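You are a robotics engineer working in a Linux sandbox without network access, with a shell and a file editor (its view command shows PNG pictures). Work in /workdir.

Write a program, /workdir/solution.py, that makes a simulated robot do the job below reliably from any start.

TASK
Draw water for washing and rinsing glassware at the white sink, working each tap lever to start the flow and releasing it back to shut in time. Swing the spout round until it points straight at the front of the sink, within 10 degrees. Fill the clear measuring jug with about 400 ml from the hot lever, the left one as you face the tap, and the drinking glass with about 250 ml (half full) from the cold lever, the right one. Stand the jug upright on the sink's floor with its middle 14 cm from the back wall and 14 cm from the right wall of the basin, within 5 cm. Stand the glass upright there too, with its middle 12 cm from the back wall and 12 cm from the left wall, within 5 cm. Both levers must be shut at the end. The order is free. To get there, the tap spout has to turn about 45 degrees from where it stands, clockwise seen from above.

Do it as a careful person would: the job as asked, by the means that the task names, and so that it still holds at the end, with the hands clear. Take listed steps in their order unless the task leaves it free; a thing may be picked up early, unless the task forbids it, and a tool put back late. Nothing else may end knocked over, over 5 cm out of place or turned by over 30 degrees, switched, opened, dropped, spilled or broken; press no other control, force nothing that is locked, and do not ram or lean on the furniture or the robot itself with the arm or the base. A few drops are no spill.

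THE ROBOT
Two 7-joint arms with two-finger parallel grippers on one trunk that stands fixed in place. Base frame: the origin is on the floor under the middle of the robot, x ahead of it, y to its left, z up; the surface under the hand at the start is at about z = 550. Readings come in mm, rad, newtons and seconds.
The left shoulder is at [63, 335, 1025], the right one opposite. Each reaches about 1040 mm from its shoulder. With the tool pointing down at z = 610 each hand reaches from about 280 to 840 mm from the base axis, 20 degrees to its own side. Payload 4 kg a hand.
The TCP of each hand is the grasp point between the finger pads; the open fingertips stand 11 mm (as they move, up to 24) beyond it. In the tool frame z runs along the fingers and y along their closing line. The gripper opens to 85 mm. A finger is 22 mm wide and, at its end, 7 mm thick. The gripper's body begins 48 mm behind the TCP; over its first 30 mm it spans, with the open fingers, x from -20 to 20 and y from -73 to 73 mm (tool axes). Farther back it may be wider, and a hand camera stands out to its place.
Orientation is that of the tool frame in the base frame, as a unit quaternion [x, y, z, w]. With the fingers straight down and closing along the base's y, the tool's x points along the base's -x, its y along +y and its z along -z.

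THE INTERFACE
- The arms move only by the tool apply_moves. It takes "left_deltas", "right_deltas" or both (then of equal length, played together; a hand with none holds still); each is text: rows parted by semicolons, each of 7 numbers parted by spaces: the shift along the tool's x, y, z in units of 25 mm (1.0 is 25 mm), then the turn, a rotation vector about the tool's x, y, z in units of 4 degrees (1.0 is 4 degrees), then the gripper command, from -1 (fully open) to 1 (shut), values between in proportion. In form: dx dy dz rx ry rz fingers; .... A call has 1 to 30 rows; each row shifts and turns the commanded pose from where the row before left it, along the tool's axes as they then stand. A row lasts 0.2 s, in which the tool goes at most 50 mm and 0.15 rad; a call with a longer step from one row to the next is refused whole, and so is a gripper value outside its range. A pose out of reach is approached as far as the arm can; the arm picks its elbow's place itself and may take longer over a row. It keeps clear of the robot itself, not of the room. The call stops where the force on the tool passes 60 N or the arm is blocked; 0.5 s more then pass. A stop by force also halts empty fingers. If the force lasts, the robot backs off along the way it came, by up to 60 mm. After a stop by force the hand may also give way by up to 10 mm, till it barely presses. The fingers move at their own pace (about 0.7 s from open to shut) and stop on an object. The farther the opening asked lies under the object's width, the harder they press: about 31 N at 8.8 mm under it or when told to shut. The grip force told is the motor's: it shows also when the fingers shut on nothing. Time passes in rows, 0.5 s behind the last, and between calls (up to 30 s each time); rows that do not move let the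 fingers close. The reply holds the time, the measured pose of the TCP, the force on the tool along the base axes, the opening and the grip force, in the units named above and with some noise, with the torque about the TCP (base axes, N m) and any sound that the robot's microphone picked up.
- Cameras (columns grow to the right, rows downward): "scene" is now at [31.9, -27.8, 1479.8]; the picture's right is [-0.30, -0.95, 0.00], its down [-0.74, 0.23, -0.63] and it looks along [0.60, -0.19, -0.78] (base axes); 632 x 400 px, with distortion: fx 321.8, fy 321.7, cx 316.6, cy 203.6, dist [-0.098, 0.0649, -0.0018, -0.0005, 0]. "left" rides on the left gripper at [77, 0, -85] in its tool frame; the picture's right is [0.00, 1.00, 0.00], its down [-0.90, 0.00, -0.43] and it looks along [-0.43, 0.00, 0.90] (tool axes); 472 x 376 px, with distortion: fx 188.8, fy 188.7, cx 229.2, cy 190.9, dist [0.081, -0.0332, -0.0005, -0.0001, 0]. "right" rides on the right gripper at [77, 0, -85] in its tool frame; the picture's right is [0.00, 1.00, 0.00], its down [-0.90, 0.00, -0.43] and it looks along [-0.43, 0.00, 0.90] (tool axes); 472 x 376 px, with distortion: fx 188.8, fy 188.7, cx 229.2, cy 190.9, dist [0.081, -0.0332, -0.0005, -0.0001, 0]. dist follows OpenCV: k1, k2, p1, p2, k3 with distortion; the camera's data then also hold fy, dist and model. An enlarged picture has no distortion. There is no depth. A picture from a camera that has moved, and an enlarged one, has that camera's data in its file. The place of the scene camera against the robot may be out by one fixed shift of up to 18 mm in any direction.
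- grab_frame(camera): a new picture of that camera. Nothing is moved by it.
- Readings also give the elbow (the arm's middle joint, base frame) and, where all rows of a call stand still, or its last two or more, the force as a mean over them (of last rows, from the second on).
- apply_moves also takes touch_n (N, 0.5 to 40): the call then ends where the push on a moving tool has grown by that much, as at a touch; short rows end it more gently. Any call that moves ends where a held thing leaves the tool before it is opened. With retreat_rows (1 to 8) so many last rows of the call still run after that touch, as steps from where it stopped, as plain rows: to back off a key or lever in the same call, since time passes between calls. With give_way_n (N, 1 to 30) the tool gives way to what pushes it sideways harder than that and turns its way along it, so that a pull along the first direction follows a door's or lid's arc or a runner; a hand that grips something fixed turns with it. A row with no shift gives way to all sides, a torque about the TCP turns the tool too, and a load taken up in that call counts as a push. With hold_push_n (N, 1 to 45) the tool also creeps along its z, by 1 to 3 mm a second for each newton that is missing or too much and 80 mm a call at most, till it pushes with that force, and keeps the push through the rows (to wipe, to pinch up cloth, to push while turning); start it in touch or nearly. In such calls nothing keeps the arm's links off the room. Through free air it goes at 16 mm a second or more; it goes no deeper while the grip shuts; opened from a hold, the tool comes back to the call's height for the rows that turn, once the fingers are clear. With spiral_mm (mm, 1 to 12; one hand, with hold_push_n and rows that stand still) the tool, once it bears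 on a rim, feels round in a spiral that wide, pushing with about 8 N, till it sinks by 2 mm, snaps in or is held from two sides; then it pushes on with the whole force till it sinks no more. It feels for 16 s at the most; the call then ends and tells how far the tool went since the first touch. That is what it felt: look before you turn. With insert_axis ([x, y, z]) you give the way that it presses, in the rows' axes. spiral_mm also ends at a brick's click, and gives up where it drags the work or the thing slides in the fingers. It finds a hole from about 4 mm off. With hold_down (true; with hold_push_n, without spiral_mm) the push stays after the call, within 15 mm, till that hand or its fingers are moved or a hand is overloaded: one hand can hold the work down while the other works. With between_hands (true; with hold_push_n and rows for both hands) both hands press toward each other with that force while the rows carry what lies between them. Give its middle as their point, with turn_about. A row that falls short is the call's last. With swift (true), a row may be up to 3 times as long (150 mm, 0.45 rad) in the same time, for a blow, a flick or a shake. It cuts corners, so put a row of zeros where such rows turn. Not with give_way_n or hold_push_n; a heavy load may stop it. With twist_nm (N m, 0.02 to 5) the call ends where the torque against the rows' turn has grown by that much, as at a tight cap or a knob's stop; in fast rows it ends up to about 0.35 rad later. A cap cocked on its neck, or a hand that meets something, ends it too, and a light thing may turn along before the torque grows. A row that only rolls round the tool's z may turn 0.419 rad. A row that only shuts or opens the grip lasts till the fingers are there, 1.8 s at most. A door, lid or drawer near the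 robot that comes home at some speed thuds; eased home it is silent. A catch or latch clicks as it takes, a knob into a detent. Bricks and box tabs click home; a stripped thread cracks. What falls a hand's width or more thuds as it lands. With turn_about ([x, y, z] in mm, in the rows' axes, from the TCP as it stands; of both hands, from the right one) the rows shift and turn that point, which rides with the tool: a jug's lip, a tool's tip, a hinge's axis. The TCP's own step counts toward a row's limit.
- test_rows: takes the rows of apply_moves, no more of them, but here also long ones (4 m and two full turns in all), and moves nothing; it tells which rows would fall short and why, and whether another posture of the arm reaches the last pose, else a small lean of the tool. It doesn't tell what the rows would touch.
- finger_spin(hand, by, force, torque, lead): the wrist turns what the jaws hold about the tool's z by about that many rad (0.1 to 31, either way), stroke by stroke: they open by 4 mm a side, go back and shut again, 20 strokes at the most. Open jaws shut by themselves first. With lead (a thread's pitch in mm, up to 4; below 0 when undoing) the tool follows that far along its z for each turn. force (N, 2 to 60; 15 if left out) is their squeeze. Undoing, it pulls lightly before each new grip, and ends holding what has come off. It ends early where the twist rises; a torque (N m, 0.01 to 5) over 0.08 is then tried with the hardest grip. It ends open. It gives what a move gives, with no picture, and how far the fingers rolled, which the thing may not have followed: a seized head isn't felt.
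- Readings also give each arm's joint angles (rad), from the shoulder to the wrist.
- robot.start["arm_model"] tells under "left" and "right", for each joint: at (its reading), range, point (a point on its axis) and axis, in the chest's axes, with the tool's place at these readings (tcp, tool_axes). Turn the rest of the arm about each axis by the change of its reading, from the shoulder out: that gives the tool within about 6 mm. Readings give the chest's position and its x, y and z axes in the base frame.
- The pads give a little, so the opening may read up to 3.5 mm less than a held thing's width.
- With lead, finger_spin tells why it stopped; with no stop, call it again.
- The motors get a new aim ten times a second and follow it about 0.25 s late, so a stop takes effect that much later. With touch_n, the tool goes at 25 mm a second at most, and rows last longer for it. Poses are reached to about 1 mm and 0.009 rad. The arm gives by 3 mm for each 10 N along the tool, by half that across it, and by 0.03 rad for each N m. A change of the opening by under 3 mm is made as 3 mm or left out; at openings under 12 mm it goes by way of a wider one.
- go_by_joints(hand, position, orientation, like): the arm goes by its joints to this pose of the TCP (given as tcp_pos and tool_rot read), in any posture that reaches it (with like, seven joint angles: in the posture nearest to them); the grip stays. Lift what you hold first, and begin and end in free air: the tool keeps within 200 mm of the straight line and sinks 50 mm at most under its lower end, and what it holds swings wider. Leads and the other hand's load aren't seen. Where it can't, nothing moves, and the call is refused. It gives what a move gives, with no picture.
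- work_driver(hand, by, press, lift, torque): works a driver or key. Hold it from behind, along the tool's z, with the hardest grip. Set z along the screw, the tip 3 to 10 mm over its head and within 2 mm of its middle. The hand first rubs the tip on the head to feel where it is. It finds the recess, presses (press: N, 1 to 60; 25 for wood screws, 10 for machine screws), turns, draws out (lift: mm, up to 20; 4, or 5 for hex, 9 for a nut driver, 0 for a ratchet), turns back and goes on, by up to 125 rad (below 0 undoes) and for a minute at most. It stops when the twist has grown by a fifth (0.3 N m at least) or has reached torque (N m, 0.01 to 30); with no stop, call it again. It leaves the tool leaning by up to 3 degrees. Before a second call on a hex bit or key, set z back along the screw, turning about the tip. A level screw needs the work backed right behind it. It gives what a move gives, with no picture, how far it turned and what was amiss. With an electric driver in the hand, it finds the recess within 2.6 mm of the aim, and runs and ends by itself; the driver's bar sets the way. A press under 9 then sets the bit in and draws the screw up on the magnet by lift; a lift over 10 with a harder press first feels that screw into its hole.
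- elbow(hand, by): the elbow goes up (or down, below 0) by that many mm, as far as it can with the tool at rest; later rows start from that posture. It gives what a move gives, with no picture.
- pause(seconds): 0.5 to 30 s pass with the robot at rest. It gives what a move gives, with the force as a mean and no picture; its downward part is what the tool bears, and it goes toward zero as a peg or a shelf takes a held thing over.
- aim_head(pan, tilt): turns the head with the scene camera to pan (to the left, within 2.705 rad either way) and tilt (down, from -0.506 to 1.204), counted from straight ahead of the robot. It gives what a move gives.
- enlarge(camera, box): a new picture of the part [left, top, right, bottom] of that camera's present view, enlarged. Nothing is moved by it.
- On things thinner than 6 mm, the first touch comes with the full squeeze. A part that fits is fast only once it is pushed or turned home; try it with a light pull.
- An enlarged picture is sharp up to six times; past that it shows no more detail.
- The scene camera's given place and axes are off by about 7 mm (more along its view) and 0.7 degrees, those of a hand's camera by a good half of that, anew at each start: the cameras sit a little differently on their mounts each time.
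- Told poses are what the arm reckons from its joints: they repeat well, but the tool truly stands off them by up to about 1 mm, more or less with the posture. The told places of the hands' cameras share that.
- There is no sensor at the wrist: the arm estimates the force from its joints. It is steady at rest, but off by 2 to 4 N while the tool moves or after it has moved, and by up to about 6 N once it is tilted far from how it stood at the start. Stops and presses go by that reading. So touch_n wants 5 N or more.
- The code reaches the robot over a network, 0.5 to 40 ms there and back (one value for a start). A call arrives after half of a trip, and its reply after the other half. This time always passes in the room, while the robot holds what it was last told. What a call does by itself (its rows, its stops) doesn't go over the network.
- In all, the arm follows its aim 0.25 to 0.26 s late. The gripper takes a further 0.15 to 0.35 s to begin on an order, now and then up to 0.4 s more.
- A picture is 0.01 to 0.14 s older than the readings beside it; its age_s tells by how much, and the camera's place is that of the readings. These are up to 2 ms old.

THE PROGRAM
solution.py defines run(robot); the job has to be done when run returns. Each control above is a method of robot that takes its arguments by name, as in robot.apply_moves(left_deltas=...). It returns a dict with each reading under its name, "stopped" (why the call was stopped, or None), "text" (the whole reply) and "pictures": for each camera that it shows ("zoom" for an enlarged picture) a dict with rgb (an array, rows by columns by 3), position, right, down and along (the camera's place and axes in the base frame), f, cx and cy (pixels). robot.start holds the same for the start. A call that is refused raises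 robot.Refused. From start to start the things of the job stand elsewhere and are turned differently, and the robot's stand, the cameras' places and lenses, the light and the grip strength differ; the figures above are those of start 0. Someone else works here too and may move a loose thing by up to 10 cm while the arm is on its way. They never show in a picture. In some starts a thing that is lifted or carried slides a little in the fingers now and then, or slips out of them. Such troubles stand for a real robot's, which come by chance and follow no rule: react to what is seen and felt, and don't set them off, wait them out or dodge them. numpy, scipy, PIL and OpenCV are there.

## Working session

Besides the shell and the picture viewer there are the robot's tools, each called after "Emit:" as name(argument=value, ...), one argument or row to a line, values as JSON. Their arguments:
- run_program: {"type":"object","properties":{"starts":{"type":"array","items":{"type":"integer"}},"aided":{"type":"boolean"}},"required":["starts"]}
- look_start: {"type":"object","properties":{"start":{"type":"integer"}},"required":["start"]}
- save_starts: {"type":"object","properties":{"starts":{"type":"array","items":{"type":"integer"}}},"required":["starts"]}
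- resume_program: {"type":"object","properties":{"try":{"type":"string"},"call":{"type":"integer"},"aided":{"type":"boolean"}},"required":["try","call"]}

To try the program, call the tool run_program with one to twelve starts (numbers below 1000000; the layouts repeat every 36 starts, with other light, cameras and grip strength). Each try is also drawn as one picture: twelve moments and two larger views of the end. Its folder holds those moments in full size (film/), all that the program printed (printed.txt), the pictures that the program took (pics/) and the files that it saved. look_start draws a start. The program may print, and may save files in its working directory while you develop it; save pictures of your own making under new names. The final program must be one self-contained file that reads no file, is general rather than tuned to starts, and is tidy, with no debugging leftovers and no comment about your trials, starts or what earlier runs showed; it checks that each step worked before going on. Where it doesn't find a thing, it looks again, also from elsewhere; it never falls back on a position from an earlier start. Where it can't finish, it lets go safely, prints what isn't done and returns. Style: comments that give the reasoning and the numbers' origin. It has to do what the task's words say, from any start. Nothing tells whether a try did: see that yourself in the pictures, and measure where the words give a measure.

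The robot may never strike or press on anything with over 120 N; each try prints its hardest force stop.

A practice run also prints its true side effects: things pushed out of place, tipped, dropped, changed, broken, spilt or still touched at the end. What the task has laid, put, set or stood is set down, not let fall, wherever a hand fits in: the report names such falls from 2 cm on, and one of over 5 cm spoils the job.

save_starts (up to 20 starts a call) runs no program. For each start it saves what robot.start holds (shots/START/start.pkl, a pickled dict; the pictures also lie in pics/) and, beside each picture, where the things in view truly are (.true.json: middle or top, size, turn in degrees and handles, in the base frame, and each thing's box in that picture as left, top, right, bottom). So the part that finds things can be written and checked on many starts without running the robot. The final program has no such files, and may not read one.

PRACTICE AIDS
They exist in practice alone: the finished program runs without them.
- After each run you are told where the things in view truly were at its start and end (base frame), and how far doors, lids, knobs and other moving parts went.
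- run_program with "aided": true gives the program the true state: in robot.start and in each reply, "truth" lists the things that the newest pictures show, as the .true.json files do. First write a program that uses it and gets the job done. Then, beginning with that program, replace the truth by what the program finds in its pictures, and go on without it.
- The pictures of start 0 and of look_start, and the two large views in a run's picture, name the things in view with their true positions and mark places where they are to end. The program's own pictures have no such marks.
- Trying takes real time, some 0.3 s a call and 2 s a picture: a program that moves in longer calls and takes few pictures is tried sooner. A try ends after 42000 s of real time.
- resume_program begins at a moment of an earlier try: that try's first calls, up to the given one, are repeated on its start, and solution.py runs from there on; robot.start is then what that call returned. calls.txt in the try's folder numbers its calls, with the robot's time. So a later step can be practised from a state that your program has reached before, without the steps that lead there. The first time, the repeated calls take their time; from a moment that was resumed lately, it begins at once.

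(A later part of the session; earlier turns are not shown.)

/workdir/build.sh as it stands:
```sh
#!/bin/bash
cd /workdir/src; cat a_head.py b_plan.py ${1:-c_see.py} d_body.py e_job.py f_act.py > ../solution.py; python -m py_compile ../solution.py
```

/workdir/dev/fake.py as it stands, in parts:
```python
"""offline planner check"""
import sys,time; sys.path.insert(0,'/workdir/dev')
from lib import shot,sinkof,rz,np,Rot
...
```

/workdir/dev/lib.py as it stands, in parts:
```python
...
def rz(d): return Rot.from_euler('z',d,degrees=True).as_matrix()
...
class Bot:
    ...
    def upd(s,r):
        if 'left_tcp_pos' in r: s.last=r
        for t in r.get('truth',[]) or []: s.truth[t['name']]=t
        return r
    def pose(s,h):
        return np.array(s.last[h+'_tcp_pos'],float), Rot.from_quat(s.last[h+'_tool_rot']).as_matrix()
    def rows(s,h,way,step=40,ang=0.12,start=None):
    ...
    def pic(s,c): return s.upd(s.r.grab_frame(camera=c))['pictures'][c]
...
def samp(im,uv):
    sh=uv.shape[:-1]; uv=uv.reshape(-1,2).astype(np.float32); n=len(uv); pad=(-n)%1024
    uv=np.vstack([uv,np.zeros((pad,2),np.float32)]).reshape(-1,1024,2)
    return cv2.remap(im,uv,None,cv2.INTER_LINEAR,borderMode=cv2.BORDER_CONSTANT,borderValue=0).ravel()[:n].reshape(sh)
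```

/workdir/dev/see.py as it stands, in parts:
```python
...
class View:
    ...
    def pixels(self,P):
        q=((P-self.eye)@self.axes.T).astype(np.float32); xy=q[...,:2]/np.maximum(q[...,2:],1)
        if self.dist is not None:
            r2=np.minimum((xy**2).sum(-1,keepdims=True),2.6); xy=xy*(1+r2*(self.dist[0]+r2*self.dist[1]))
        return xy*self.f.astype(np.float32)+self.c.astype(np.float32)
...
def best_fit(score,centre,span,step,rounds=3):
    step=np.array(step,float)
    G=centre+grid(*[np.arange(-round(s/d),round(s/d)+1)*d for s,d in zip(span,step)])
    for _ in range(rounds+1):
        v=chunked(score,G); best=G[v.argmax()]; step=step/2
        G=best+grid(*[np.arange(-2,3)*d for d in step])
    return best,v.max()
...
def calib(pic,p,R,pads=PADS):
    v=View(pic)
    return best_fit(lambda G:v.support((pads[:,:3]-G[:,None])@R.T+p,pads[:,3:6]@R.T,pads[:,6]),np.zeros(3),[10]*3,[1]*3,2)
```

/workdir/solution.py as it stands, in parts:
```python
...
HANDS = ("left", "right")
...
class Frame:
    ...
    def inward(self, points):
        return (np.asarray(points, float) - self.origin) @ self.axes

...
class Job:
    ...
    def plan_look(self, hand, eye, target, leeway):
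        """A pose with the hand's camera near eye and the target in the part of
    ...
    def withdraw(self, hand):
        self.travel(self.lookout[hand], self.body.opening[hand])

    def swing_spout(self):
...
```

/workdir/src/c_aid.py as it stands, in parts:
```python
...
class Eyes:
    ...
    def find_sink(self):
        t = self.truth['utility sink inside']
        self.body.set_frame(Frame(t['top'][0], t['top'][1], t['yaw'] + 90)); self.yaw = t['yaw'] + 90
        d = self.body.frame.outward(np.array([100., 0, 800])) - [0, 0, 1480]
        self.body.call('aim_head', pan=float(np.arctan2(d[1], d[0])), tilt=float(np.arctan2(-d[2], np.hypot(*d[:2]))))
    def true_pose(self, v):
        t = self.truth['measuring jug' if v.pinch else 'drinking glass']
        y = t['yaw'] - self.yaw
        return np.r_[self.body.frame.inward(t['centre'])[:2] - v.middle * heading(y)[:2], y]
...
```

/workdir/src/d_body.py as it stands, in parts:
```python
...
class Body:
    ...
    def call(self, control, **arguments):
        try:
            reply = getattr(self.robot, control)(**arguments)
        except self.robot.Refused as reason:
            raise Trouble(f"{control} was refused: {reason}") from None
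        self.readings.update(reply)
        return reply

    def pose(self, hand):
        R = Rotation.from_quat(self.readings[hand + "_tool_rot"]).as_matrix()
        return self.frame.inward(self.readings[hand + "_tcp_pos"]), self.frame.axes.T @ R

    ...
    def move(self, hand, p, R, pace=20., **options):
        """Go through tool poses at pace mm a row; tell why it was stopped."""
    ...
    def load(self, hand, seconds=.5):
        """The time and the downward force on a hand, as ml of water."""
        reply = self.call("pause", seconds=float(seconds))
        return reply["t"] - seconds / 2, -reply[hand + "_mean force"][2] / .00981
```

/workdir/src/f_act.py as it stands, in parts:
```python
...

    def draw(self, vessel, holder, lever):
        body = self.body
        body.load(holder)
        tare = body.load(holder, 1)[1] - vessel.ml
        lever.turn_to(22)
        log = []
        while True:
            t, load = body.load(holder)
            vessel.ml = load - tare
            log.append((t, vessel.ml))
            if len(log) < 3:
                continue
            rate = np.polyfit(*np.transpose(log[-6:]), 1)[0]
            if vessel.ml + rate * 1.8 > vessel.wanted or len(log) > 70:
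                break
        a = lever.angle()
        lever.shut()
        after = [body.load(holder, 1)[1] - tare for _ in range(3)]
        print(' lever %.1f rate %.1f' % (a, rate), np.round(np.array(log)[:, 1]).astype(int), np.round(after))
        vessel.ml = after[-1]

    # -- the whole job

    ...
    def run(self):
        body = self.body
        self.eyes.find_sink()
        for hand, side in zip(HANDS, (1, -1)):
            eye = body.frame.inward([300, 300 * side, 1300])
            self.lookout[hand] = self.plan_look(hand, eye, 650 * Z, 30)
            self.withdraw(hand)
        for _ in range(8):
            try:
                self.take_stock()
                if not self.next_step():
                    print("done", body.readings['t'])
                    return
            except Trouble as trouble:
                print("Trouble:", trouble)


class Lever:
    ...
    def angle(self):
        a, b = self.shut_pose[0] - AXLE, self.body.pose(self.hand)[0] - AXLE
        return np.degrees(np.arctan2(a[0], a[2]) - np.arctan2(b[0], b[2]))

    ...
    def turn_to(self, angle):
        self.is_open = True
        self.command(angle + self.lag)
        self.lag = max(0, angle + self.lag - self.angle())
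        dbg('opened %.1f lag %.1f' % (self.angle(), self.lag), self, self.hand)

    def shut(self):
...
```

View /workdir/runs/009_start3/film.png

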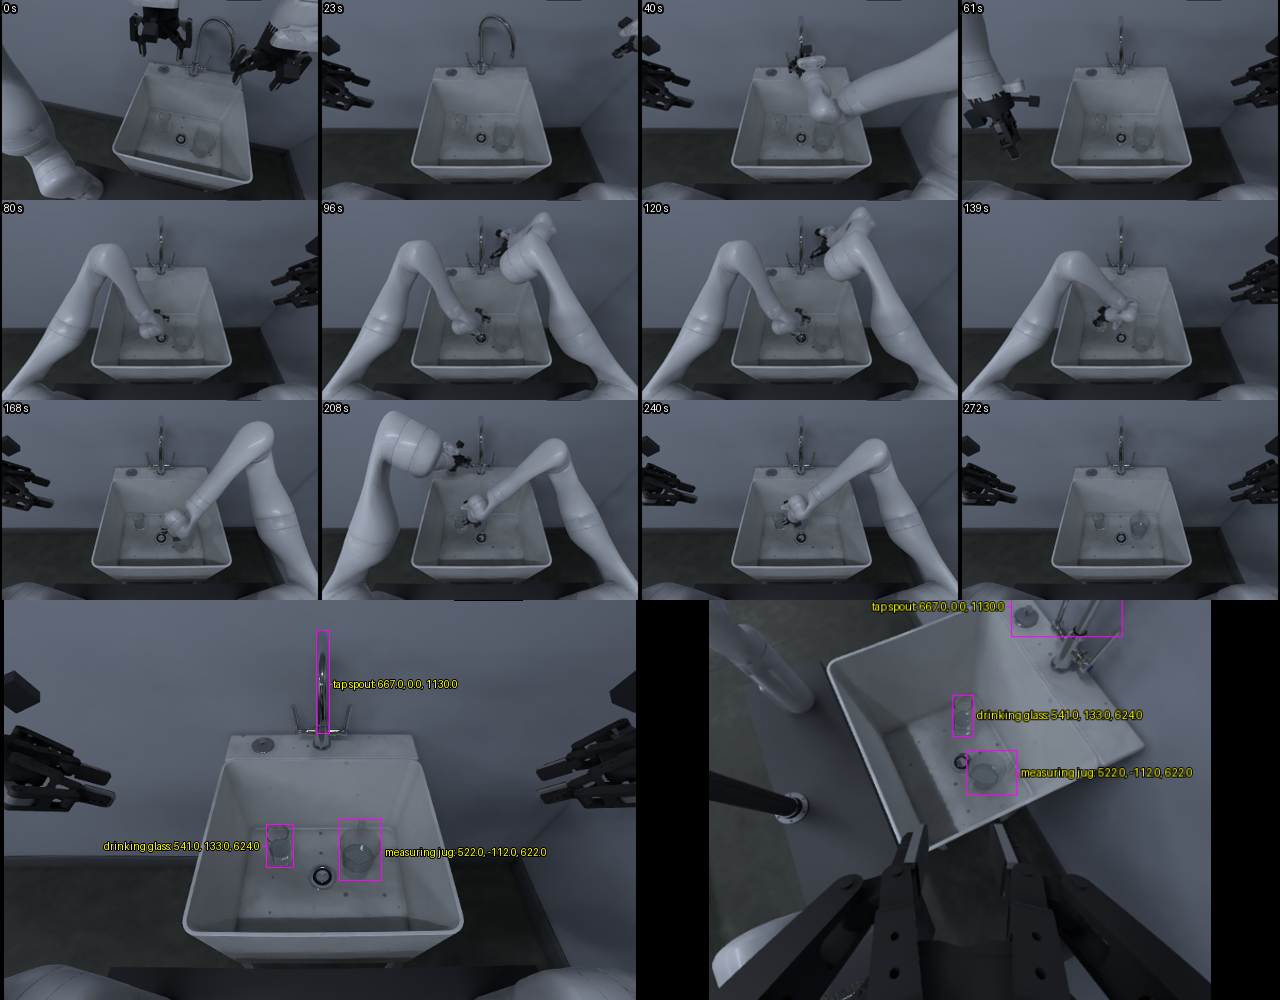

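```bash
cd /workdir; python - <<'E'
import pickle,cv2,numpy as np
st,D=pickle.load(open('runs/009_start3/data.pkl','rb'))
ims=[]
for d in D:
    if d['kind'] in('held','close'):
        im=d['pics'][d['hand']]['rgb'][...,::-1].astype(float); lo,hi=np.percentile(im,[1,99.5]); ims.append(np.clip((im-lo)*255/(hi-lo),0,255).astype(np.uint8))
cv2.imwrite('/tmp/m.png',np.vstack([np.hstack(ims[:3]),np.hstack(ims[3:6])]))
E
sed -n 95,140p runs/009_start3/calls.txt | cut -c1-150 | head -8
```

```text
95 145.1 s apply_moves
96 147.4 s go_by_joints
97 149.4 s go_by_joints
98 151.3 s go_by_joints
99 153.2 s go_by_joints
100 153.9 s go_by_joints
101 153.9 s grab_frame
102 154.0 s enlarge
```

View /tmp/m.png

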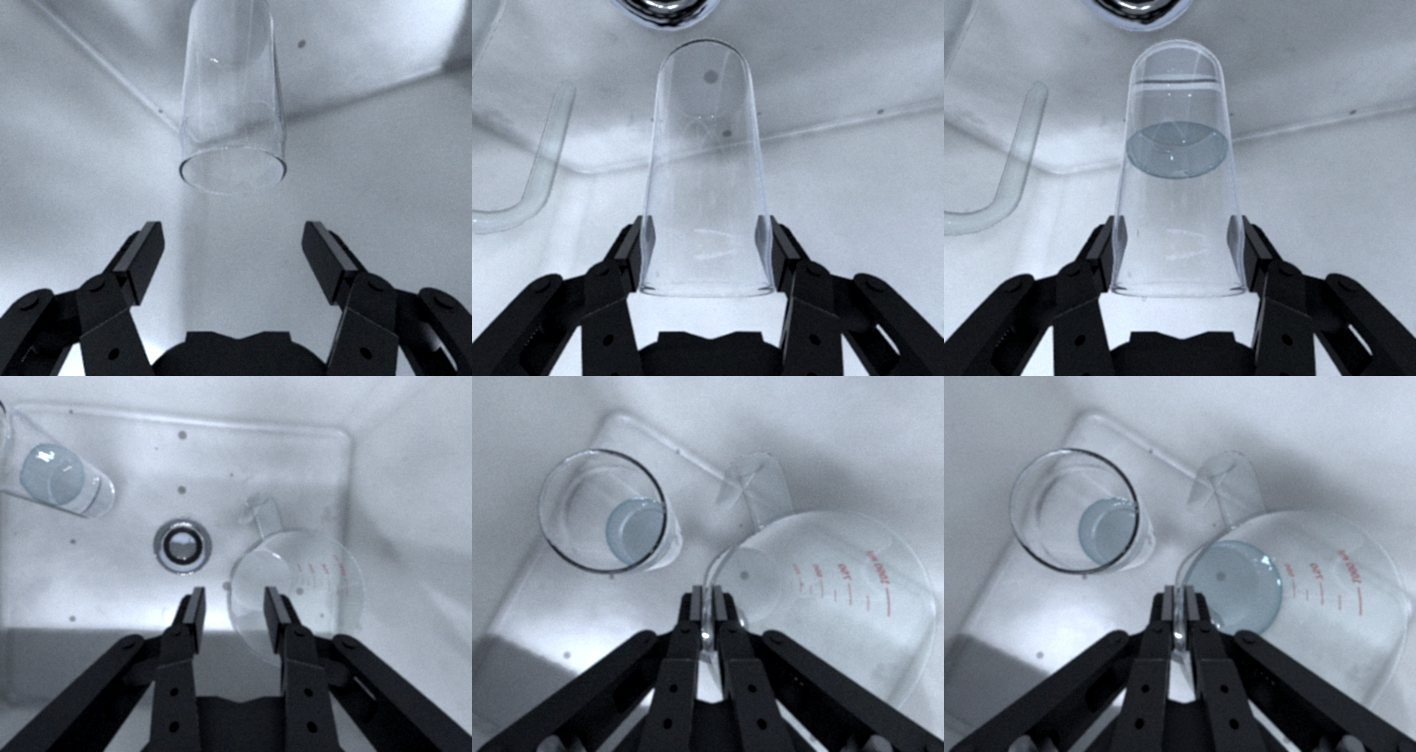

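```bash
cd /workdir; cat > dev/t5.py <<'E'
import sys; sys.path.insert(0,'/workdir/dev')
from lib import *
from see import *
st,D=pickle.load(open(sys.argv[1]+'/data.pkl','rb'))
sh={h:calib(st['pictures'][h],np.array(st[h+'_tcp_pos']),Rot.from_quat(st[h+'_tool_rot']).as_matrix())[0] for h in('left','right')}
ims=[]
for d in D:
    if d['kind']!='held' or d['tag']!='full': continue
    h=d['hand']; R=Rot.from_quat(d['readings'][h+'_tool_rot']).as_matrix(); pic=d['pics'][h]; v=View(pic,R@sh[h])
    jug=d['name']=='jug'; t=d['truth']['measuring jug' if jug else 'drinking glass']
    c=np.array(t['centre'][:2])-jug*15*rz(t['yaw'])[:2,0]; z0=t['centre'][2]-(72.5 if jug else 74)
    rgb=cv2.GaussianBlur(pic['rgb'].astype(np.float32),(0,0),.7); blue=np.log((rgb[...,2]+rgb[...,1]+10)/(2*rgb[...,0]+10))
    a=np.radians(np.arange(0,360,5)); ring=np.c_[np.cos(a),np.sin(a),0*a]
    def sc(G):
        C=np.c_[c+G[:,:2],z0+G[:,2]][:,None]; r=G[:,3,None,None]
        return np.clip(samp(blue,v.pixels(C+(r-1.2)*ring))-samp(blue,v.pixels(C+(r+1.2)*ring)),-.1,.1).mean(1)
    g,q=best_fit(sc,np.array([0,0,60,52 if jug else 32.]),[4,4,40,6],[1,1,2,1])
    print(d['name'],d['ml'],'dx dy level r',g,q)
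    im=rgb[...,::-1]; lo,hi=np.percentile(im,[1,99.5]); im=cv2.resize(np.clip((im-lo)*255/(hi-lo),0,255).astype(np.uint8),None,fx=2,fy=2,interpolation=cv2.INTER_CUBIC)
    for p in v.pixels(np.r_[c+g[:2],z0+g[2]]+g[3]*ring): cv2.circle(im,tuple((p*2+1).astype(int)),1,(0,0,255),-1)
    if jug:
        # unrolled wall
        A,Z=np.meshgrid(np.radians(t['yaw']+np.arange(-130,-50,.2)),np.arange(150,0,-.25)); r=49.5+9.5*Z/145
        P=np.stack([c[0]+g[0]+r*np.cos(A),c[1]+g[1]+r*np.sin(A),z0+Z],-1); uv=v.pixels(P)
        u=np.stack([samp(np.ascontiguousarray(pic['rgb'][...,k]).astype(np.float32),uv) for k in(2,1,0)],-1); u=np.clip((u-lo)*255/(hi-lo),0,255).astype(np.uint8)
        for z in range(0,150,10): cv2.putText(u,str(z),(0,int((150-z)*4)),0,.4,(0,0,0)); cv2.line(u,(0,int((150-z)*4)),(40,int((150-z)*4)),(0,0,0))
        ims.append(np.pad(u,((0,752-600),(0,0),(0,0))))
    ims.append(im[:,250:] if jug else im[:,250:700])
cv2.imwrite('/tmp/m.png',np.hstack(ims))
E
python dev/t5.py runs/009_start3
```

```text
glass 255.86136595310907 dx dy level r [-2.    0.12 69.25 32.75] 0.052550927
jug 453.61875637105004 dx dy level r [ 0.12  4.88 64.   48.62] 0.044239715
```

View /tmp/m.png

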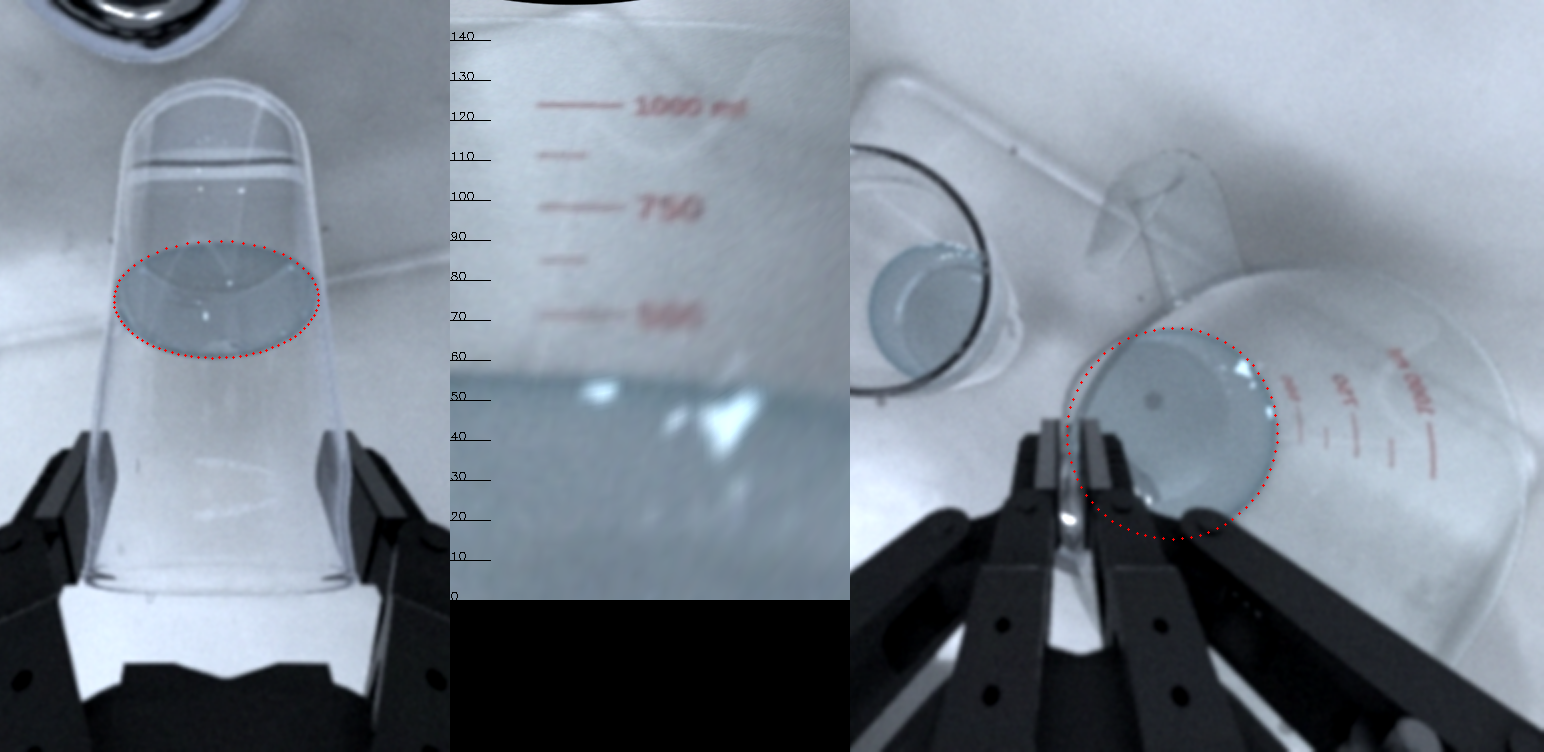

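```bash
cd /workdir; python - <<'E'
f='src/f_act.py'; s=open(f).read()
a=s.index("    def draw(self"); b=s.index("    # -- the whole job")
s=s[:a]+'''    def wig(self, holder, p, R):
        self.body.move(holder, [p + 10 * Z, p], [R, R], pace=5)
        self.body.load(holder)
        return self.body.load(holder, 1)[1]

    def draw(self, vessel, holder, lever):
        body = self.body
        p, R = body.pose(holder)
        w0 = [self.wig(holder, p, R) for _ in range(3)]
        tare = w0[-1]
        t0 = body.readings['t']
        lever.turn_to(22)
        t1 = body.readings['t']
        log = []
        while True:
            t, load = body.load(holder)
            log.append((t, load - tare))
            if len(log) < 5:
                continue
            rate = np.polyfit(*np.transpose(log[1:]), 1)[0]
            if rate * (t - t1 + 2) > vessel.wanted or len(log) > 70:
                break
        a = lever.angle()
        t2 = body.readings['t']
        lever.shut()
        t3 = body.readings['t']
        after = [body.load(holder, 1)[1] - tare for _ in range(2)]
        w1 = [self.wig(holder, p, R) for _ in range(3)]
        print(' DRAW', vessel.name, 'lever %.1f rate %.1f' % (a, rate), 'open %.2f run %.2f shut %.2f' % (t1 - t0, t2 - t1, t3 - t2), 'rate*run %.0f' % (rate * (t2 - t1)), 'after', np.round(after), 'w0', np.round(np.array(w0) - tare), 'w1', np.round(np.array(w1) - tare))
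        print(' LOG', ' '.join('%.0f' % v for _, v in log))
        vessel.ml = vessel.wanted

'''+s[b:]
open(f,'w').write(s)
f='src/c_aid.py'; s=open(f).read()
s=s.replace("import pickle\n","import pickle, builtins\ndef print(*a):\n    with open('log.txt', 'a') as f: builtins.print(*a, file=f)\n")
open(f,'w').write(s)
E
./build.sh c_aid.py
```

```text
(no output)
```

Emit:
run_program(
  starts=[0,5,14,16],
  aided=true,
)

```text
start 0: the program ran to its end; ended at 354 s after 233 calls; force stops 0; side effects: none; picture: runs/010_start0/film.png
truly, at the start (base frame, mm): tap spout middle [690.0, -105.0, 1130.0], turned to 45.0 degrees (shut 0.0, open 60.0); measuring jug middle [309.0, -99.0, 622.0], turned 4.0 degrees; utility sink inside top [443.0, -50.0, 550.0], turned -90.0 degrees; drinking glass middle [460.0, 116.0, 624.0], turned 58.0 degrees
truly, at the end (base frame, mm): tap spout middle [667.0, -50.0, 1130.0], turned to 0.2 degrees (shut 0.0, open 60.0); measuring jug middle [530.0, -142.0, 622.0], turned -127.0 degrees; utility sink inside top [443.0, -50.0, 550.0], turned -90.0 degrees; drinking glass middle [541.0, 82.0, 624.0], turned 61.0 degrees
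truly, parts that move: tap spout turns from 0 (shut) to 60 (open) degrees: 45 at the start, 0.2 to 45 on the way, 0.2 at the end; cold tap turns from 0 (shut) to 85 (open) degrees: 0 at the start, 0 to 19.8 on the way, -0 at the end; hot tap turns from 0 (shut) to 85 (open) degrees: 0 at the start, 0 to 20.7 on the way, -0 at the end

start 5: the program ran to its end; ended at 349 s after 238 calls; force stops 0; side effects: none; picture: runs/010_start5/film.png
truly, at the start (base frame, mm): tap spout middle [740.0, -105.0, 1130.0], turned to 45.0 degrees (shut 0.0, open 60.0); measuring jug middle [640.0, -19.0, 622.0], turned -77.0 degrees; utility sink inside top [493.0, -50.0, 550.0], turned -90.0 degrees; drinking glass middle [418.0, 101.0, 624.0], turned -36.0 degrees
truly, at the end (base frame, mm): tap spout middle [717.0, -51.0, 1130.0], turned to 0.4 degrees (shut 0.0, open 60.0); measuring jug middle [570.0, -165.0, 622.0], turned -96.0 degrees; utility sink inside top [493.0, -50.0, 550.0], turned -90.0 degrees; drinking glass middle [591.0, 82.0, 624.0], turned -88.0 degrees
truly, parts that move: tap spout turns from 0 (shut) to 60 (open) degrees: 45 at the start, 0.3 to 45 on the way, 0.4 at the end; cold tap turns from 0 (shut) to 85 (open) degrees: 0 at the start, 0 to 21.3 on the way, -0 at the end; hot tap turns from 0 (shut) to 85 (open) degrees: 0 at the start, 0 to 20.6 on the way, -0 at the end

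start 14: the program ran to its end; ended at 307 s after 220 calls; force stops 0; side effects: none; picture: runs/010_start14/film.png
truly, at the start (base frame, mm): tap spout middle [732.0, -103.0, 1130.0], turned to 45.0 degrees (shut 0.0, open 60.0); measuring jug middle [566.0, 185.0, 622.0], turned -24.0 degrees; utility sink inside top [596.0, 111.0, 550.0], turned -135.0 degrees; drinking glass middle [760.0, 133.0, 624.0], turned 18.0 degrees
truly, at the end (base frame, mm): tap spout middle [754.0, -48.0, 1130.0], turned to 0.7 degrees (shut 0.0, open 60.0); measuring jug middle [570.0, -23.0, 622.0], turned -94.0 degrees; utility sink inside top [596.0, 111.0, 550.0], turned -135.0 degrees; drinking glass middle [759.0, 135.0, 624.0], turned 19.0 degrees
truly, parts that move: tap spout turns from 0 (shut) to 60 (open) degrees: 45 at the start, 0.7 to 45.1 on the way, 0.7 at the end; cold tap turns from 0 (shut) to 85 (open) degrees: 0 at the start, 0 to 15.8 on the way, 0 at the end; hot tap turns from 0 (shut) to 85 (open) degrees: 0 at the start, 0 to 20.1 on the way, -0 at the end

start 16: the program ran to its end; ended at 372 s after 262 calls; force stops 0; side effects: none; picture: runs/010_start16/film.png
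truly, at the start (base frame, mm): tap spout middle [810.0, 25.0, 1130.0], turned to 45.0 degrees (shut 0.0, open 60.0); measuring jug middle [754.0, -84.0, 622.0], turned -3.0 degrees; utility sink inside top [596.0, -111.0, 550.0], turned -45.0 degrees; drinking glass middle [583.0, -12.0, 624.0], turned -62.0 degrees
truly, at the end (base frame, mm): tap spout middle [755.0, 47.0, 1130.0], turned to 0.2 degrees (shut 0.0, open 60.0); measuring jug middle [732.0, -138.0, 622.0], turned 1.0 degrees; utility sink inside top [596.0, -111.0, 550.0], turned -45.0 degrees; drinking glass middle [571.0, 52.0, 624.0], turned -20.0 degrees
truly, parts that move: tap spout turns from 0 (shut) to 60 (open) degrees: 45 at the start, 0.2 to 45 on the way, 0.2 at the end; cold tap turns from 0 (shut) to 85 (open) degrees: 0 at the start, 0 to 19.8 on the way, -0 at the end; hot tap turns from 0 (shut) to 85 (open) degrees: 0 at the start, 0 to 17.3 on the way, -0 at the end
```

```bash
cd /workdir; for d in runs/010_*; do echo $d; grep -E "DRAW|LOG|Trouble|done|held" $d/log.txt | cut -c1-200; done
```

```text
runs/010_start0
Trouble: the right arm was stopped (stopped (right hand): the arm was blocked; the commanded pose is now the measured one)
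 held empty [109.  -5.  28.] [569.0, 717.0] 0
 DRAW glass lever 20.2 rate 13.7 open 1.70 run 16.60 shut 1.80 rate*run 228 after [218. 219.] w0 [-6. 37.  0.] w1 [211. 374. 164.]
 LOG 36 48 56 70 86 100 112 127 142 157 170 186 201 215 227 245
 held full [109.  -5.  28.] [568.0, 716.0] 0
 held empty [100.   1. -94.] [554.0, 720.0] 7
 DRAW jug lever 20.7 rate 15.0 open 1.70 run 26.00 shut 1.80 rate*run 389 after [419. 417.] w0 [ 69. -74.   0.] w1 [512. 387. 349.]
 LOG 24 35 45 54 67 81 98 111 123 144 158 173 189 207 225 241 256 273 288 305 318 335 349 364 380
 held full [ 99.  -0. -95.] [551.0, 720.0] 7
done 354.0
runs/010_start14
 held empty [107.  -7.  32.] [568.0, 717.0] 1
 DRAW glass lever 18.0 rate 10.6 open 1.70 run 22.20 shut 1.90 rate*run 236 after [253. 253.] w0 [51.  2.  0.] w1 [290. 493. 385.]
 LOG 9 19 31 41 48 59 68 77 91 103 115 127 139 150 159 168 178 190 200 211 219 229
 held full [108.  -8.  32.] [568.0, 717.0] 1
 held empty [102. -11. -41.] [568.0, 714.0] 0
 DRAW jug lever 20.5 rate 15.0 open 1.70 run 25.20 shut 1.70 rate*run 379 after [449. 449.] w0 [-17. 206.   0.] w1 [570. 476. 393.]
 LOG 12 22 38 56 69 110 124 140 156 163 177 192 208 219 234 250 265 279 293 309 324 337 352 367 381
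 held full [102. -11. -41.] [567.0, 714.0] 0
done 307.3
runs/010_start16
Trouble: the jug is not where it stood
 held empty [ 108.    5. -124.] [567.0, 715.0] 1
 DRAW glass lever 19.9 rate 13.7 open 1.80 run 16.60 shut 1.70 rate*run 227 after [245. 241.] w0 [-33.  29.   0.] w1 [161. 291. 327.]
 LOG 21 36 47 60 77 91 104 119 131 146 161 174 189 204 219 232
 held full [ 107.    4. -124.] [567.0, 715.0] 1
 held empty [ 98.  -5. -38.] [567.0, 714.0] 0
 DRAW jug lever 18.7 rate 11.4 open 1.80 run 34.20 shut 1.80 rate*run 389 after [429. 430.] w0 [-178. -139.    0.] w1 [356. 236.  25.]
 LOG 15 21 33 46 57 69 82 94 105 116 125 139 150 163 175 187 199 210 221 233 245 253 266 277 291 303 314 327 339 354 367 380 392
 held full [101.  -5. -39.] [566.0, 716.0] 2
done 371.7
runs/010_start5
 held empty [ 105.    1. -144.] [568.0, 716.0] 0
 DRAW glass lever 21.5 rate 15.1 open 1.70 run 15.40 shut 2.00 rate*run 233 after [191. 190.] w0 [-230.  -25.    0.] w1 [ 9. 57. 84.]
 LOG 48 62 75 92 107 124 139 154 170 188 203 217 231 248 263
 held full [ 104.    1. -144.] [568.0, 716.0] 0
 held empty [100.  -6. -73.] [567.0, 714.0] 1
 DRAW jug lever 21.1 rate 14.5 open 1.80 run 26.80 shut 1.70 rate*run 390 after [501. 498.] w0 [138. 226.   0.] w1 [592. 571. 584.]
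 LOG 28 31 45 58 69 81 101 113 127 139 155 172 187 203 219 235 250 265 281 295 310 326 340 355 371 386
 held full [101.  -8. -72.] [564.0, 715.0] 2
done 348.4
```

```bash
cd /workdir; cut -c1-170 runs/010_start0/log.txt | grep -v LOG; sed -n 8,40p runs/010_start0/calls.txt | tr '\n' ';'; ls runs/010_start0 runs/010_start0/film; python - <<'E'
import pickle,cv2,numpy as np
st,D=pickle.load(open('runs/010_start0/data.pkl','rb'))
ims=[]
for d in D:
    if d['kind'] in('held','close') and d['name']=='jug':
        im=d['pics'][d['hand']]['rgb'][...,::-1].astype(float); lo,hi=np.percentile(im,[1,99.5]); ims.append(np.clip((im-lo)*255/(hi-lo),0,255).astype(np.uint8))
        print(d['truth']['measuring jug'])
cv2.imwrite('/tmp/m.png',np.hstack(ims[:3]))
E
```

```text
survey t16 [array([ 17., 166.,  58.]), array([-149.,  -50.,    4.])] [45.0]
Trouble: the right arm was stopped (stopped (right hand): the arm was blocked; the commanded pose is now the measured one)
survey t27 [array([ 17., 166.,  58.]), array([-149.,  -50.,    4.])] [45.0]
 t56 spout end r [ 1.1160e+02 -5.0000e-01  1.0947e+03] F [-5.  -0.1  1. ] w 22.3 elb 319
survey t71 [array([ 17., 166.,  58.]), array([-149.,  -50.,    4.])] [0.2]
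 t86 at grasp l [ 17.2 166.1 675.9] F [ 1.4  4.  -1.4] w 85.2 elb 4
 t88 gripped l [ 17.1 166.  675.8] F [ 1.3  3.9 -0.8] w 67.7 elb 4
 t89 lifted l [ 17.  165.9 694. ] F [ 2.7  2.6 -1.8] w 67.7 elb 5
 t94 station l [107.9  -5.8 694.6] F [ 1.2  1.3 -2.6] w 67.7 elb 2
 held empty [109.  -5.  28.] [569.0, 717.0] 0
 t113 lever r [301.8 -72.8 975.8] F [-2.2  0.6  1.5] w 12.7 elb 12
 t114 eased r [301.8 -72.8 975.8] F [-2.1  0.8  1.3] w 12.7 elb 12
 t129 opened 19.9 lag 2.1 r [279.3 -73.2 972.2] F [3.8 1.5 3.8] w 12.7 
 t147 shut -0.4 r [302.3 -72.6 976.2] F [-10.9   0.7   5.7] w 14.4 
 DRAW glass lever 20.2 rate 13.7 open 1.70 run 16.60 shut 1.80 rate*run 228 after [218. 219.] w0 [-6. 37.  0.] w1 [211. 374. 164.]
 held full [109.  -5.  28.] [568.0, 716.0] 0
 t184 over goal l [ 96.7 131.7 694.5] F [-0.2  4.7 -4.5] w 67.7 elb 4
 t187 down stopped in row 11 (left hand): the force on the tool changed by as much as was asked; the commanded pose now lies on the row's line, as far along as the tool g
survey t213 [array([ 98., 132.,  61.]), array([-149.,  -50.,    4.])] [0.2, 0.0, -0.0]
 t228 at grasp r [-132.1 -104.5  677.9] F [ 2.5  2.5 -1.1] w 40.1 elb 28
 t229 gripped r [-132.3 -104.6  678. ] F [ 2.3  2.8 -0.9] w 6.0 elb 28
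 t231 lifted r [-131.6 -103.3  695.8] F [ 0.5  3.9 -2.4] w 5.5 elb 26
 t241 station r [ 45.5 -12.9 695.6] F [ 0.  -1.5 -0.9] w 5.5 elb 27
 held empty [100.   1. -94.] [554.0, 720.0] 7
 t259 lever l [301.4  73.1 976.4] F [-0.8  3.2  0.6] w 12.7 elb 5
 t261 eased l [301.4  73.  976.4] F [-1.3  3.   0.6] w 12.7 elb 5
 t275 opened 20.1 lag 1.9 l [278.5  73.3 972.3] F [6.  1.6 2.3] w 12.7 
 t303 shut -0.4 l [301.9  72.8 976.7] F [-9.4  4.5  4.6] w 14.9 
 DRAW jug lever 20.7 rate 15.0 open 1.70 run 26.00 shut 1.80 rate*run 389 after [419. 417.] w0 [ 69. -74.   0.] w1 [512. 387. 349.]
 held full [ 99.  -0. -95.] [551.0, 720.0] 7
 t339 over goal r [ 37.6 -72.3 696.9] F [-1.2  0.7 -5.4] w 4.8 elb 30
 t340 down stopped in row 6 (right hand): the force on the tool changed by as much as was asked; the commanded pose now lies on the row's line, as far along as the tool g
survey t354 [array([ 98., 132.,  61.]), array([  96.,  -80., -127.])] [0.2, -0.0, -0.0]
done 354.0
8 12.5 s go_by_joints;9 14.0 s go_by_joints;10 14.8 s go_by_joints;11 15.5 s go_by_joints;12 15.6 s grab_frame;13 15.6 s enlarge;14 15.7 s grab_frame;15 15.7 s enlarge;16 15.7 s grab_frame;17 15.8 s enlarge;18 17.7 s apply_moves;19 19.7 s go_by_joints;20 21.2 s go_by_joints;21 21.9 s go_by_joints;22 23.2 s go_by_joints;23 24.4 s go_by_joints;24 25.6 s go_by_joints;25 26.8 s go_by_joints;26 26.8 s grab_frame;27 26.8 s enlarge;28 26.9 s grab_frame;29 26.9 s enlarge;30 27.0 s grab_frame;31 27.0 s enlarge;32 29.5 s go_by_joints;33 31.0 s go_by_joints;34 32.6 s go_by_joints;35 34.2 s go_by_joints;36 36.0 s go_by_joints;37 37.9 s go_by_joints;38 41.3 s go_by_joints;39 43.9 s go_by_joints;40 48.0 s apply_moves;runs/010_start0:
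calls.txt
data.pkl
film
film.png
log.txt
pics
printed.txt
solution.py

runs/010_start0/film:
00_0s.png
01_21s.png
02_50s.png
03_71s.png
04_88s.png
05_120s.png
06_150s.png
07_200s.png
08_224s.png
09_269s.png
10_352s.png
11_354s.png
{'name': 'measuring jug', 'centre': [309.0, -99.0, 622.0], 'size': [173.0, 120.0, 145.0], 'yaw': 4.0, 'tilt': 0, 'foot_top_z': [550.0, 695.0], 'handles': [[389.0, -93.0, 630.0]]}
{'name': 'measuring jug', 'centre': [542.0, -64.0, 637.0], 'size': [173.0, 120.0, 145.0], 'yaw': -94.0, 'tilt': 7, 'foot_top_z': [554.0, 720.0], 'handles': [[536.0, -144.0, 635.0]]}
{'name': 'measuring jug', 'centre': [541.0, -65.0, 636.0], 'size': [173.0, 120.0, 145.0], 'yaw': -95.0, 'tilt': 7, 'foot_top_z': [551.0, 720.0], 'handles': [[534.0, -145.0, 633.0]]}
```

View /tmp/m.png

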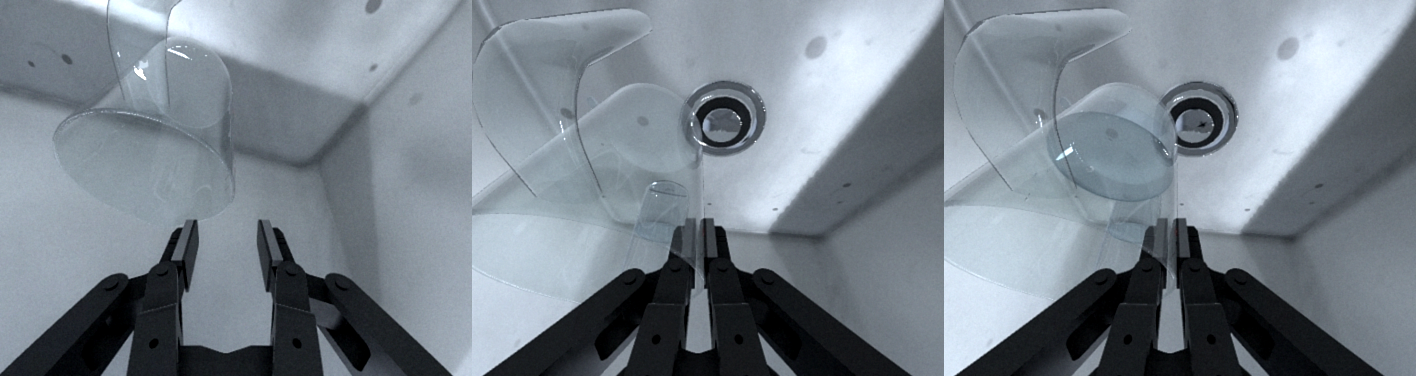

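```bash
cd /workdir; cat >> src/c_aid.py <<'E'
TRACE = []
def trace(body, control, arguments, reply):
    if control in ('apply_moves', 'go_by_joints'):
        TRACE.append((control, arguments, {k: v for k, v in reply.items() if k != 'pictures'}))
        pickle.dump((body.robot.start, TRACE), open('trace.pkl', 'wb'))


E
sed -i 's/^        self.readings.update(reply)$/        self.readings.update(reply)\n        trace(self, control, arguments, reply)/' src/d_body.py
./build.sh c_aid.py; cat >> solution.py <<'E'
def run(robot):
    j = Job(robot); body = j.body
    j.eyes.find_sink()
    for hand, side in zip(HANDS, (1, -1)):
        j.lookout[hand] = j.plan_look(hand, body.frame.inward([300, 300 * side, 1300]), 650 * Z, 30); j.withdraw(hand)
    for _ in range(2):
        for hand in HANDS: j.withdraw(hand)
        j.spout = 45.
        try: j.swing_spout(); break
        except Trouble as e: print(e); j.eyes.pic('scene')
    j.eyes.pic('scene')
E
```

```text
(no output)
```

Emit:
run_program(
  starts=[0],
  aided=true,
)

```text
start 0: the program ran to its end; ended at 59 s after 34 calls; force stops 0; side effects: none; picture: runs/011_start0/film.png
truly, at the start (base frame, mm): tap spout middle [690.0, -105.0, 1130.0], turned to 45.0 degrees (shut 0.0, open 60.0); measuring jug middle [309.0, -99.0, 622.0], turned 4.0 degrees; utility sink inside top [443.0, -50.0, 550.0], turned -90.0 degrees; drinking glass middle [460.0, 116.0, 624.0], turned 58.0 degrees
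truly, at the end (base frame, mm): tap spout middle [667.0, -50.0, 1130.0], turned to 0.4 degrees (shut 0.0, open 60.0); measuring jug middle [309.0, -99.0, 622.0], turned 4.0 degrees; utility sink inside top [443.0, -50.0, 550.0], turned -90.0 degrees; drinking glass middle [460.0, 116.0, 624.0], turned 58.0 degrees; cold tap middle [745.0, -113.0, 931.0], turned to 0.0 degrees (shut 0.0, open 85.0); hot tap middle [745.0, 14.0, 931.0], turned to 0.0 degrees (shut 0.0, open 85.0)
truly, parts that move: tap spout turns from 0 (shut) to 60 (open) degrees: 45 at the start, 0.3 to 45 on the way, 0.4 at the end; cold tap turns from 0 (shut) to 85 (open) degrees: 0 at the start, 0 to 0 on the way, 0 at the end; hot tap turns from 0 (shut) to 85 (open) degrees: 0 at the start, 0 to 0 on the way, 0 at the end
```

```bash
cd /workdir; cat runs/011_start0/log.txt; python - <<'E'
import pickle,numpy as np
np.set_printoptions(precision=2,suppress=True,linewidth=200)
st,T=pickle.load(open('runs/011_start0/trace.pkl','rb'))
for c,a,r in T:
    h=a.get('hand') or ('left' if 'left_deltas' in a else 'right')
    if h=='left': continue
    print(r['t'],c[:5],np.array(a['like']) if 'like' in a else len(a[h+'_deltas'].split(';')),np.array(r[h+'_joint angles']),np.array(r[h+'_tcp_pos']).round(),np.array(r[h+'_wrist_force']),(r['stopped'] or '')[:50])
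E
ls runs/011_start0/pics
```

```text
the right arm was stopped (stopped (right hand): the arm was blocked (upper arm on something outside); the commanded pose is now the measured one)
 t55 spout end r [ 1.1170e+02 -7.0000e-01  1.0947e+03] F [-4.2 -1.   2.7] w 22.3 elb 320
9.5 go_by [ 0.42 -0.03  0.11  1.42 -0.11  1.73  2.32] [ 0.37 -0.04  0.07  1.42 -0.11  1.73  2.32] [ 338. -206. 1195.] [-0.9  1.  -0.3] 
11.0 go_by [ 0.33 -0.14  0.27  1.56 -0.22  1.67  2.06] [ 0.32 -0.14  0.27  1.56 -0.22  1.67  2.06] [ 327. -251. 1188.] [ 0.5 -1.7 -1.2] 
12.5 go_by [ 0.24 -0.24  0.43  1.69 -0.33  1.62  1.8 ] [ 0.24 -0.24  0.43  1.69 -0.33  1.62  1.79] [ 313. -287. 1184.] [ 1.4  1.6 -2.8] 
14.0 go_by [ 0.15 -0.34  0.59  1.83 -0.44  1.56  1.54] [ 0.16 -0.34  0.6   1.83 -0.44  1.55  1.53] [ 300. -317. 1183.] [-0.4  0.8  0.8] 
15.5 go_by [ 0.15 -0.34  0.59  1.83 -0.44  1.56  1.54] [ 0.16 -0.34  0.6   1.83 -0.44  1.55  1.53] [ 300. -317. 1183.] [-0.4  0.9  0.9] 
17.6 apply 1 [ 0.16 -0.34  0.6   1.83 -0.44  1.55  1.53] [ 300. -317. 1183.] [-0.5  1.   0.8] 
19.7 go_by [ 0.67 -0.65  0.62  1.82 -0.01  1.49  1.16] [ 0.68 -0.65  0.62  1.82 -0.01  1.49  1.15] [ 266. -352. 1185.] [ 0.7 -1.2  0.1] 
21.1 go_by [ 1.19 -0.97  0.65  1.82  0.42  1.42  0.78] [ 0.86 -0.77  0.64  1.82  0.14  1.46  1.03] [ 279. -373. 1186.] [-0.4  0.9  0.4] stopped (right hand): the arm was blocked (upper a
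23.1 go_by [ 0.68 -0.66  0.63  1.82 -0.    1.48  1.16] [ 0.68 -0.66  0.63  1.82 -0.    1.48  1.16] [ 268. -355. 1184.] [0.1 0.3 0. ] 
24.3 go_by [ 0.5  -0.55  0.62  1.82 -0.15  1.51  1.28] [ 0.51 -0.56  0.62  1.83 -0.15  1.51  1.28] [ 267. -337. 1184.] [-1.6  0.   0.3] 
25.5 go_by [ 0.33 -0.45  0.61  1.83 -0.3   1.53  1.41] [ 0.34 -0.45  0.61  1.83 -0.29  1.53  1.4 ] [ 279. -323. 1182.] [1.4 0.9 0.3] 
26.7 go_by [ 0.15 -0.34  0.59  1.83 -0.44  1.56  1.54] [ 0.16 -0.34  0.6   1.83 -0.44  1.55  1.53] [ 300. -318. 1182.] [-0.5 -0.3  1. ] 
29.1 go_by [-0.09 -0.06  0.27  1.68 -0.27  1.66  1.79] [-0.09 -0.06  0.27  1.68 -0.27  1.66  1.79] [ 324. -342. 1136.] [-0.2  1.2  0.8] 
30.6 go_by [-0.35  0.22 -0.06  1.53 -0.1   1.76  2.05] [-0.34  0.22 -0.06  1.53 -0.1   1.76  2.06] [ 346. -382. 1094.] [ 2.   1.  -0.3] 
32.2 go_by [-0.6   0.49 -0.4   1.38  0.07  1.85  2.32] [-0.6   0.49 -0.4   1.38  0.07  1.85  2.31] [ 369. -433. 1052.] [ 1.8  0.7 -0.1] 
33.8 go_by [-0.85  0.77 -0.73  1.23  0.24  1.94  2.58] [-0.85  0.78 -0.73  1.23  0.25  1.94  2.58] [ 383. -494. 1011.] [ 2.3  0.8 -2.5] 
35.6 go_by [-0.97  0.86 -1.18  1.41  0.53  1.94  2.51] [-0.96  0.86 -1.16  1.41  0.53  1.94  2.52] [ 359. -486.  997.] [1.  2.8 0.3] 
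37.5 go_by [-1.09  0.95 -1.62  1.59  0.82  1.94  2.45] [-1.09  0.94 -1.6   1.58  0.81  1.93  2.48] [ 369. -494. 1000.] [1.3 1.3 1.5] 
40.9 go_by [-0.96  1.25 -1.96  1.5   0.89  1.65  1.51] [-0.97  1.21 -1.91  1.5   0.84  1.61  1.55] [ 501. -342. 1014.] [0.  0.3 1.8] 
43.5 go_by [-0.83  1.54 -2.3   1.42  0.95  1.35  0.57] [-0.99  1.29 -1.87  1.41  0.47  1.1   0.9 ] [ 594. -255. 1128.] [-2.2  0.3  1.2] 
47.6 apply 18 [-0.88  1.3  -1.78  1.49  0.51  0.93  0.87] [ 610. -184. 1095.] [-1.6  1.1  0.2] 
49.4 apply 1 [-0.88  1.3  -1.78  1.49  0.51  0.93  0.87] [ 610. -184. 1095.] [-1.4  0.6  0.5] 
55.3 apply 27 [-0.16  0.22 -0.75  2.18 -0.26 -0.37  0.36] [ 555.  -51. 1095.] [-4.2 -1.   2.7] 
56.6 apply 1 [-0.16  0.22 -0.75  2.17 -0.26 -0.35  0.36] [ 556.  -50. 1096.] [0.  1.9 2. ] 
58.6 apply 4 [-0.5  -0.11 -0.85  2.28  0.77 -0.3  -0.74] [ 493.  -87. 1128.] [-2.3  1.5  1.3] 
000_left.json
000_left.png
000_right.json
000_right.png
000_scene.json
000_scene.png
018_scene.json
018_scene.png
043_scene.json
043_scene.png
```

```bash
cd /workdir; cat > solution.py <<'E'
import pickle
def run(robot):
    P=[]
    for pan in (2.6,1.6,0.7,-0.7,-1.6,-2.6):
        robot.aim_head(pan=pan,tilt=0.55); P.append(robot.grab_frame(camera='scene')['pictures']['scene'])
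    pickle.dump(P,open('pan.pkl','wb'))
E
```

```text
(no output)
```

Emit:
run_program(
  starts=[0,14,16],
  aided=true,
)

```text
start 0: the program ran to its end; ended at 12 s after 12 calls; force stops 0; side effects: none; picture: runs/012_start0/film.png
truly, at the start (base frame, mm): tap spout middle [690.0, -105.0, 1130.0], turned to 45.0 degrees (shut 0.0, open 60.0); measuring jug middle [309.0, -99.0, 622.0], turned 4.0 degrees; utility sink inside top [443.0, -50.0, 550.0], turned -90.0 degrees; drinking glass middle [460.0, 116.0, 624.0], turned 58.0 degrees
truly, at the end (base frame, mm): tap spout middle [690.0, -105.0, 1130.0], turned to 45.0 degrees (shut 0.0, open 60.0); measuring jug middle [309.0, -99.0, 622.0], turned 4.0 degrees; utility sink inside top [443.0, -50.0, 550.0], turned -90.0 degrees; drinking glass middle [460.0, 116.0, 624.0], turned 58.0 degrees
truly, parts that move: tap spout turns from 0 (shut) to 60 (open) degrees: 45 at the start, 45 to 45 on the way, 45 at the end

start 14: the program ran to its end; ended at 11 s after 12 calls; force stops 0; side effects: none; picture: runs/012_start14/film.png
truly, at the start (base frame, mm): tap spout middle [732.0, -103.0, 1130.0], turned to 45.0 degrees (shut 0.0, open 60.0); measuring jug middle [566.0, 185.0, 622.0], turned -24.0 degrees; utility sink inside top [596.0, 111.0, 550.0], turned -135.0 degrees; drinking glass middle [760.0, 133.0, 624.0], turned 18.0 degrees
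truly, at the end (base frame, mm): tap spout middle [732.0, -103.0, 1130.0], turned to 45.0 degrees (shut 0.0, open 60.0); measuring jug middle [566.0, 185.0, 622.0], turned -24.0 degrees; utility sink inside top [596.0, 111.0, 550.0], turned -135.0 degrees; drinking glass middle [760.0, 133.0, 624.0], turned 18.0 degrees
truly, parts that move: tap spout turns from 0 (shut) to 60 (open) degrees: 45 at the start, 45 to 45 on the way, 45 at the end

start 16: the program ran to its end; ended at 12 s after 12 calls; force stops 0; side effects: none; picture: runs/012_start16/film.png
truly, at the start (base frame, mm): tap spout middle [810.0, 25.0, 1130.0], turned to 45.0 degrees (shut 0.0, open 60.0); measuring jug middle [754.0, -84.0, 622.0], turned -3.0 degrees; utility sink inside top [596.0, -111.0, 550.0], turned -45.0 degrees; drinking glass middle [583.0, -12.0, 624.0], turned -62.0 degrees
truly, at the end (base frame, mm): tap spout middle [810.0, 25.0, 1130.0], turned to 45.0 degrees (shut 0.0, open 60.0); measuring jug middle [754.0, -84.0, 622.0], turned -3.0 degrees; utility sink inside top [596.0, -111.0, 550.0], turned -45.0 degrees; drinking glass middle [583.0, -12.0, 624.0], turned -62.0 degrees
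truly, parts that move: tap spout turns from 0 (shut) to 60 (open) degrees: 45 at the start, 45 to 45 on the way, 45 at the end
```

```bash
cd /workdir; python - <<'E'
import pickle,cv2,numpy as np
cols=[]
for s in (0,14,16):
    P=pickle.load(open(f'runs/012_start{s}/pan.pkl','rb'))
    cols.append(np.vstack([cv2.resize(cv2.convertScaleAbs(p['rgb'][...,::-1],alpha=2.2),None,fx=.65,fy=.65,interpolation=cv2.INTER_AREA) for p in P]))
cv2.imwrite('/tmp/m.png',np.hstack(cols))
E
```

```text
(no output)
```

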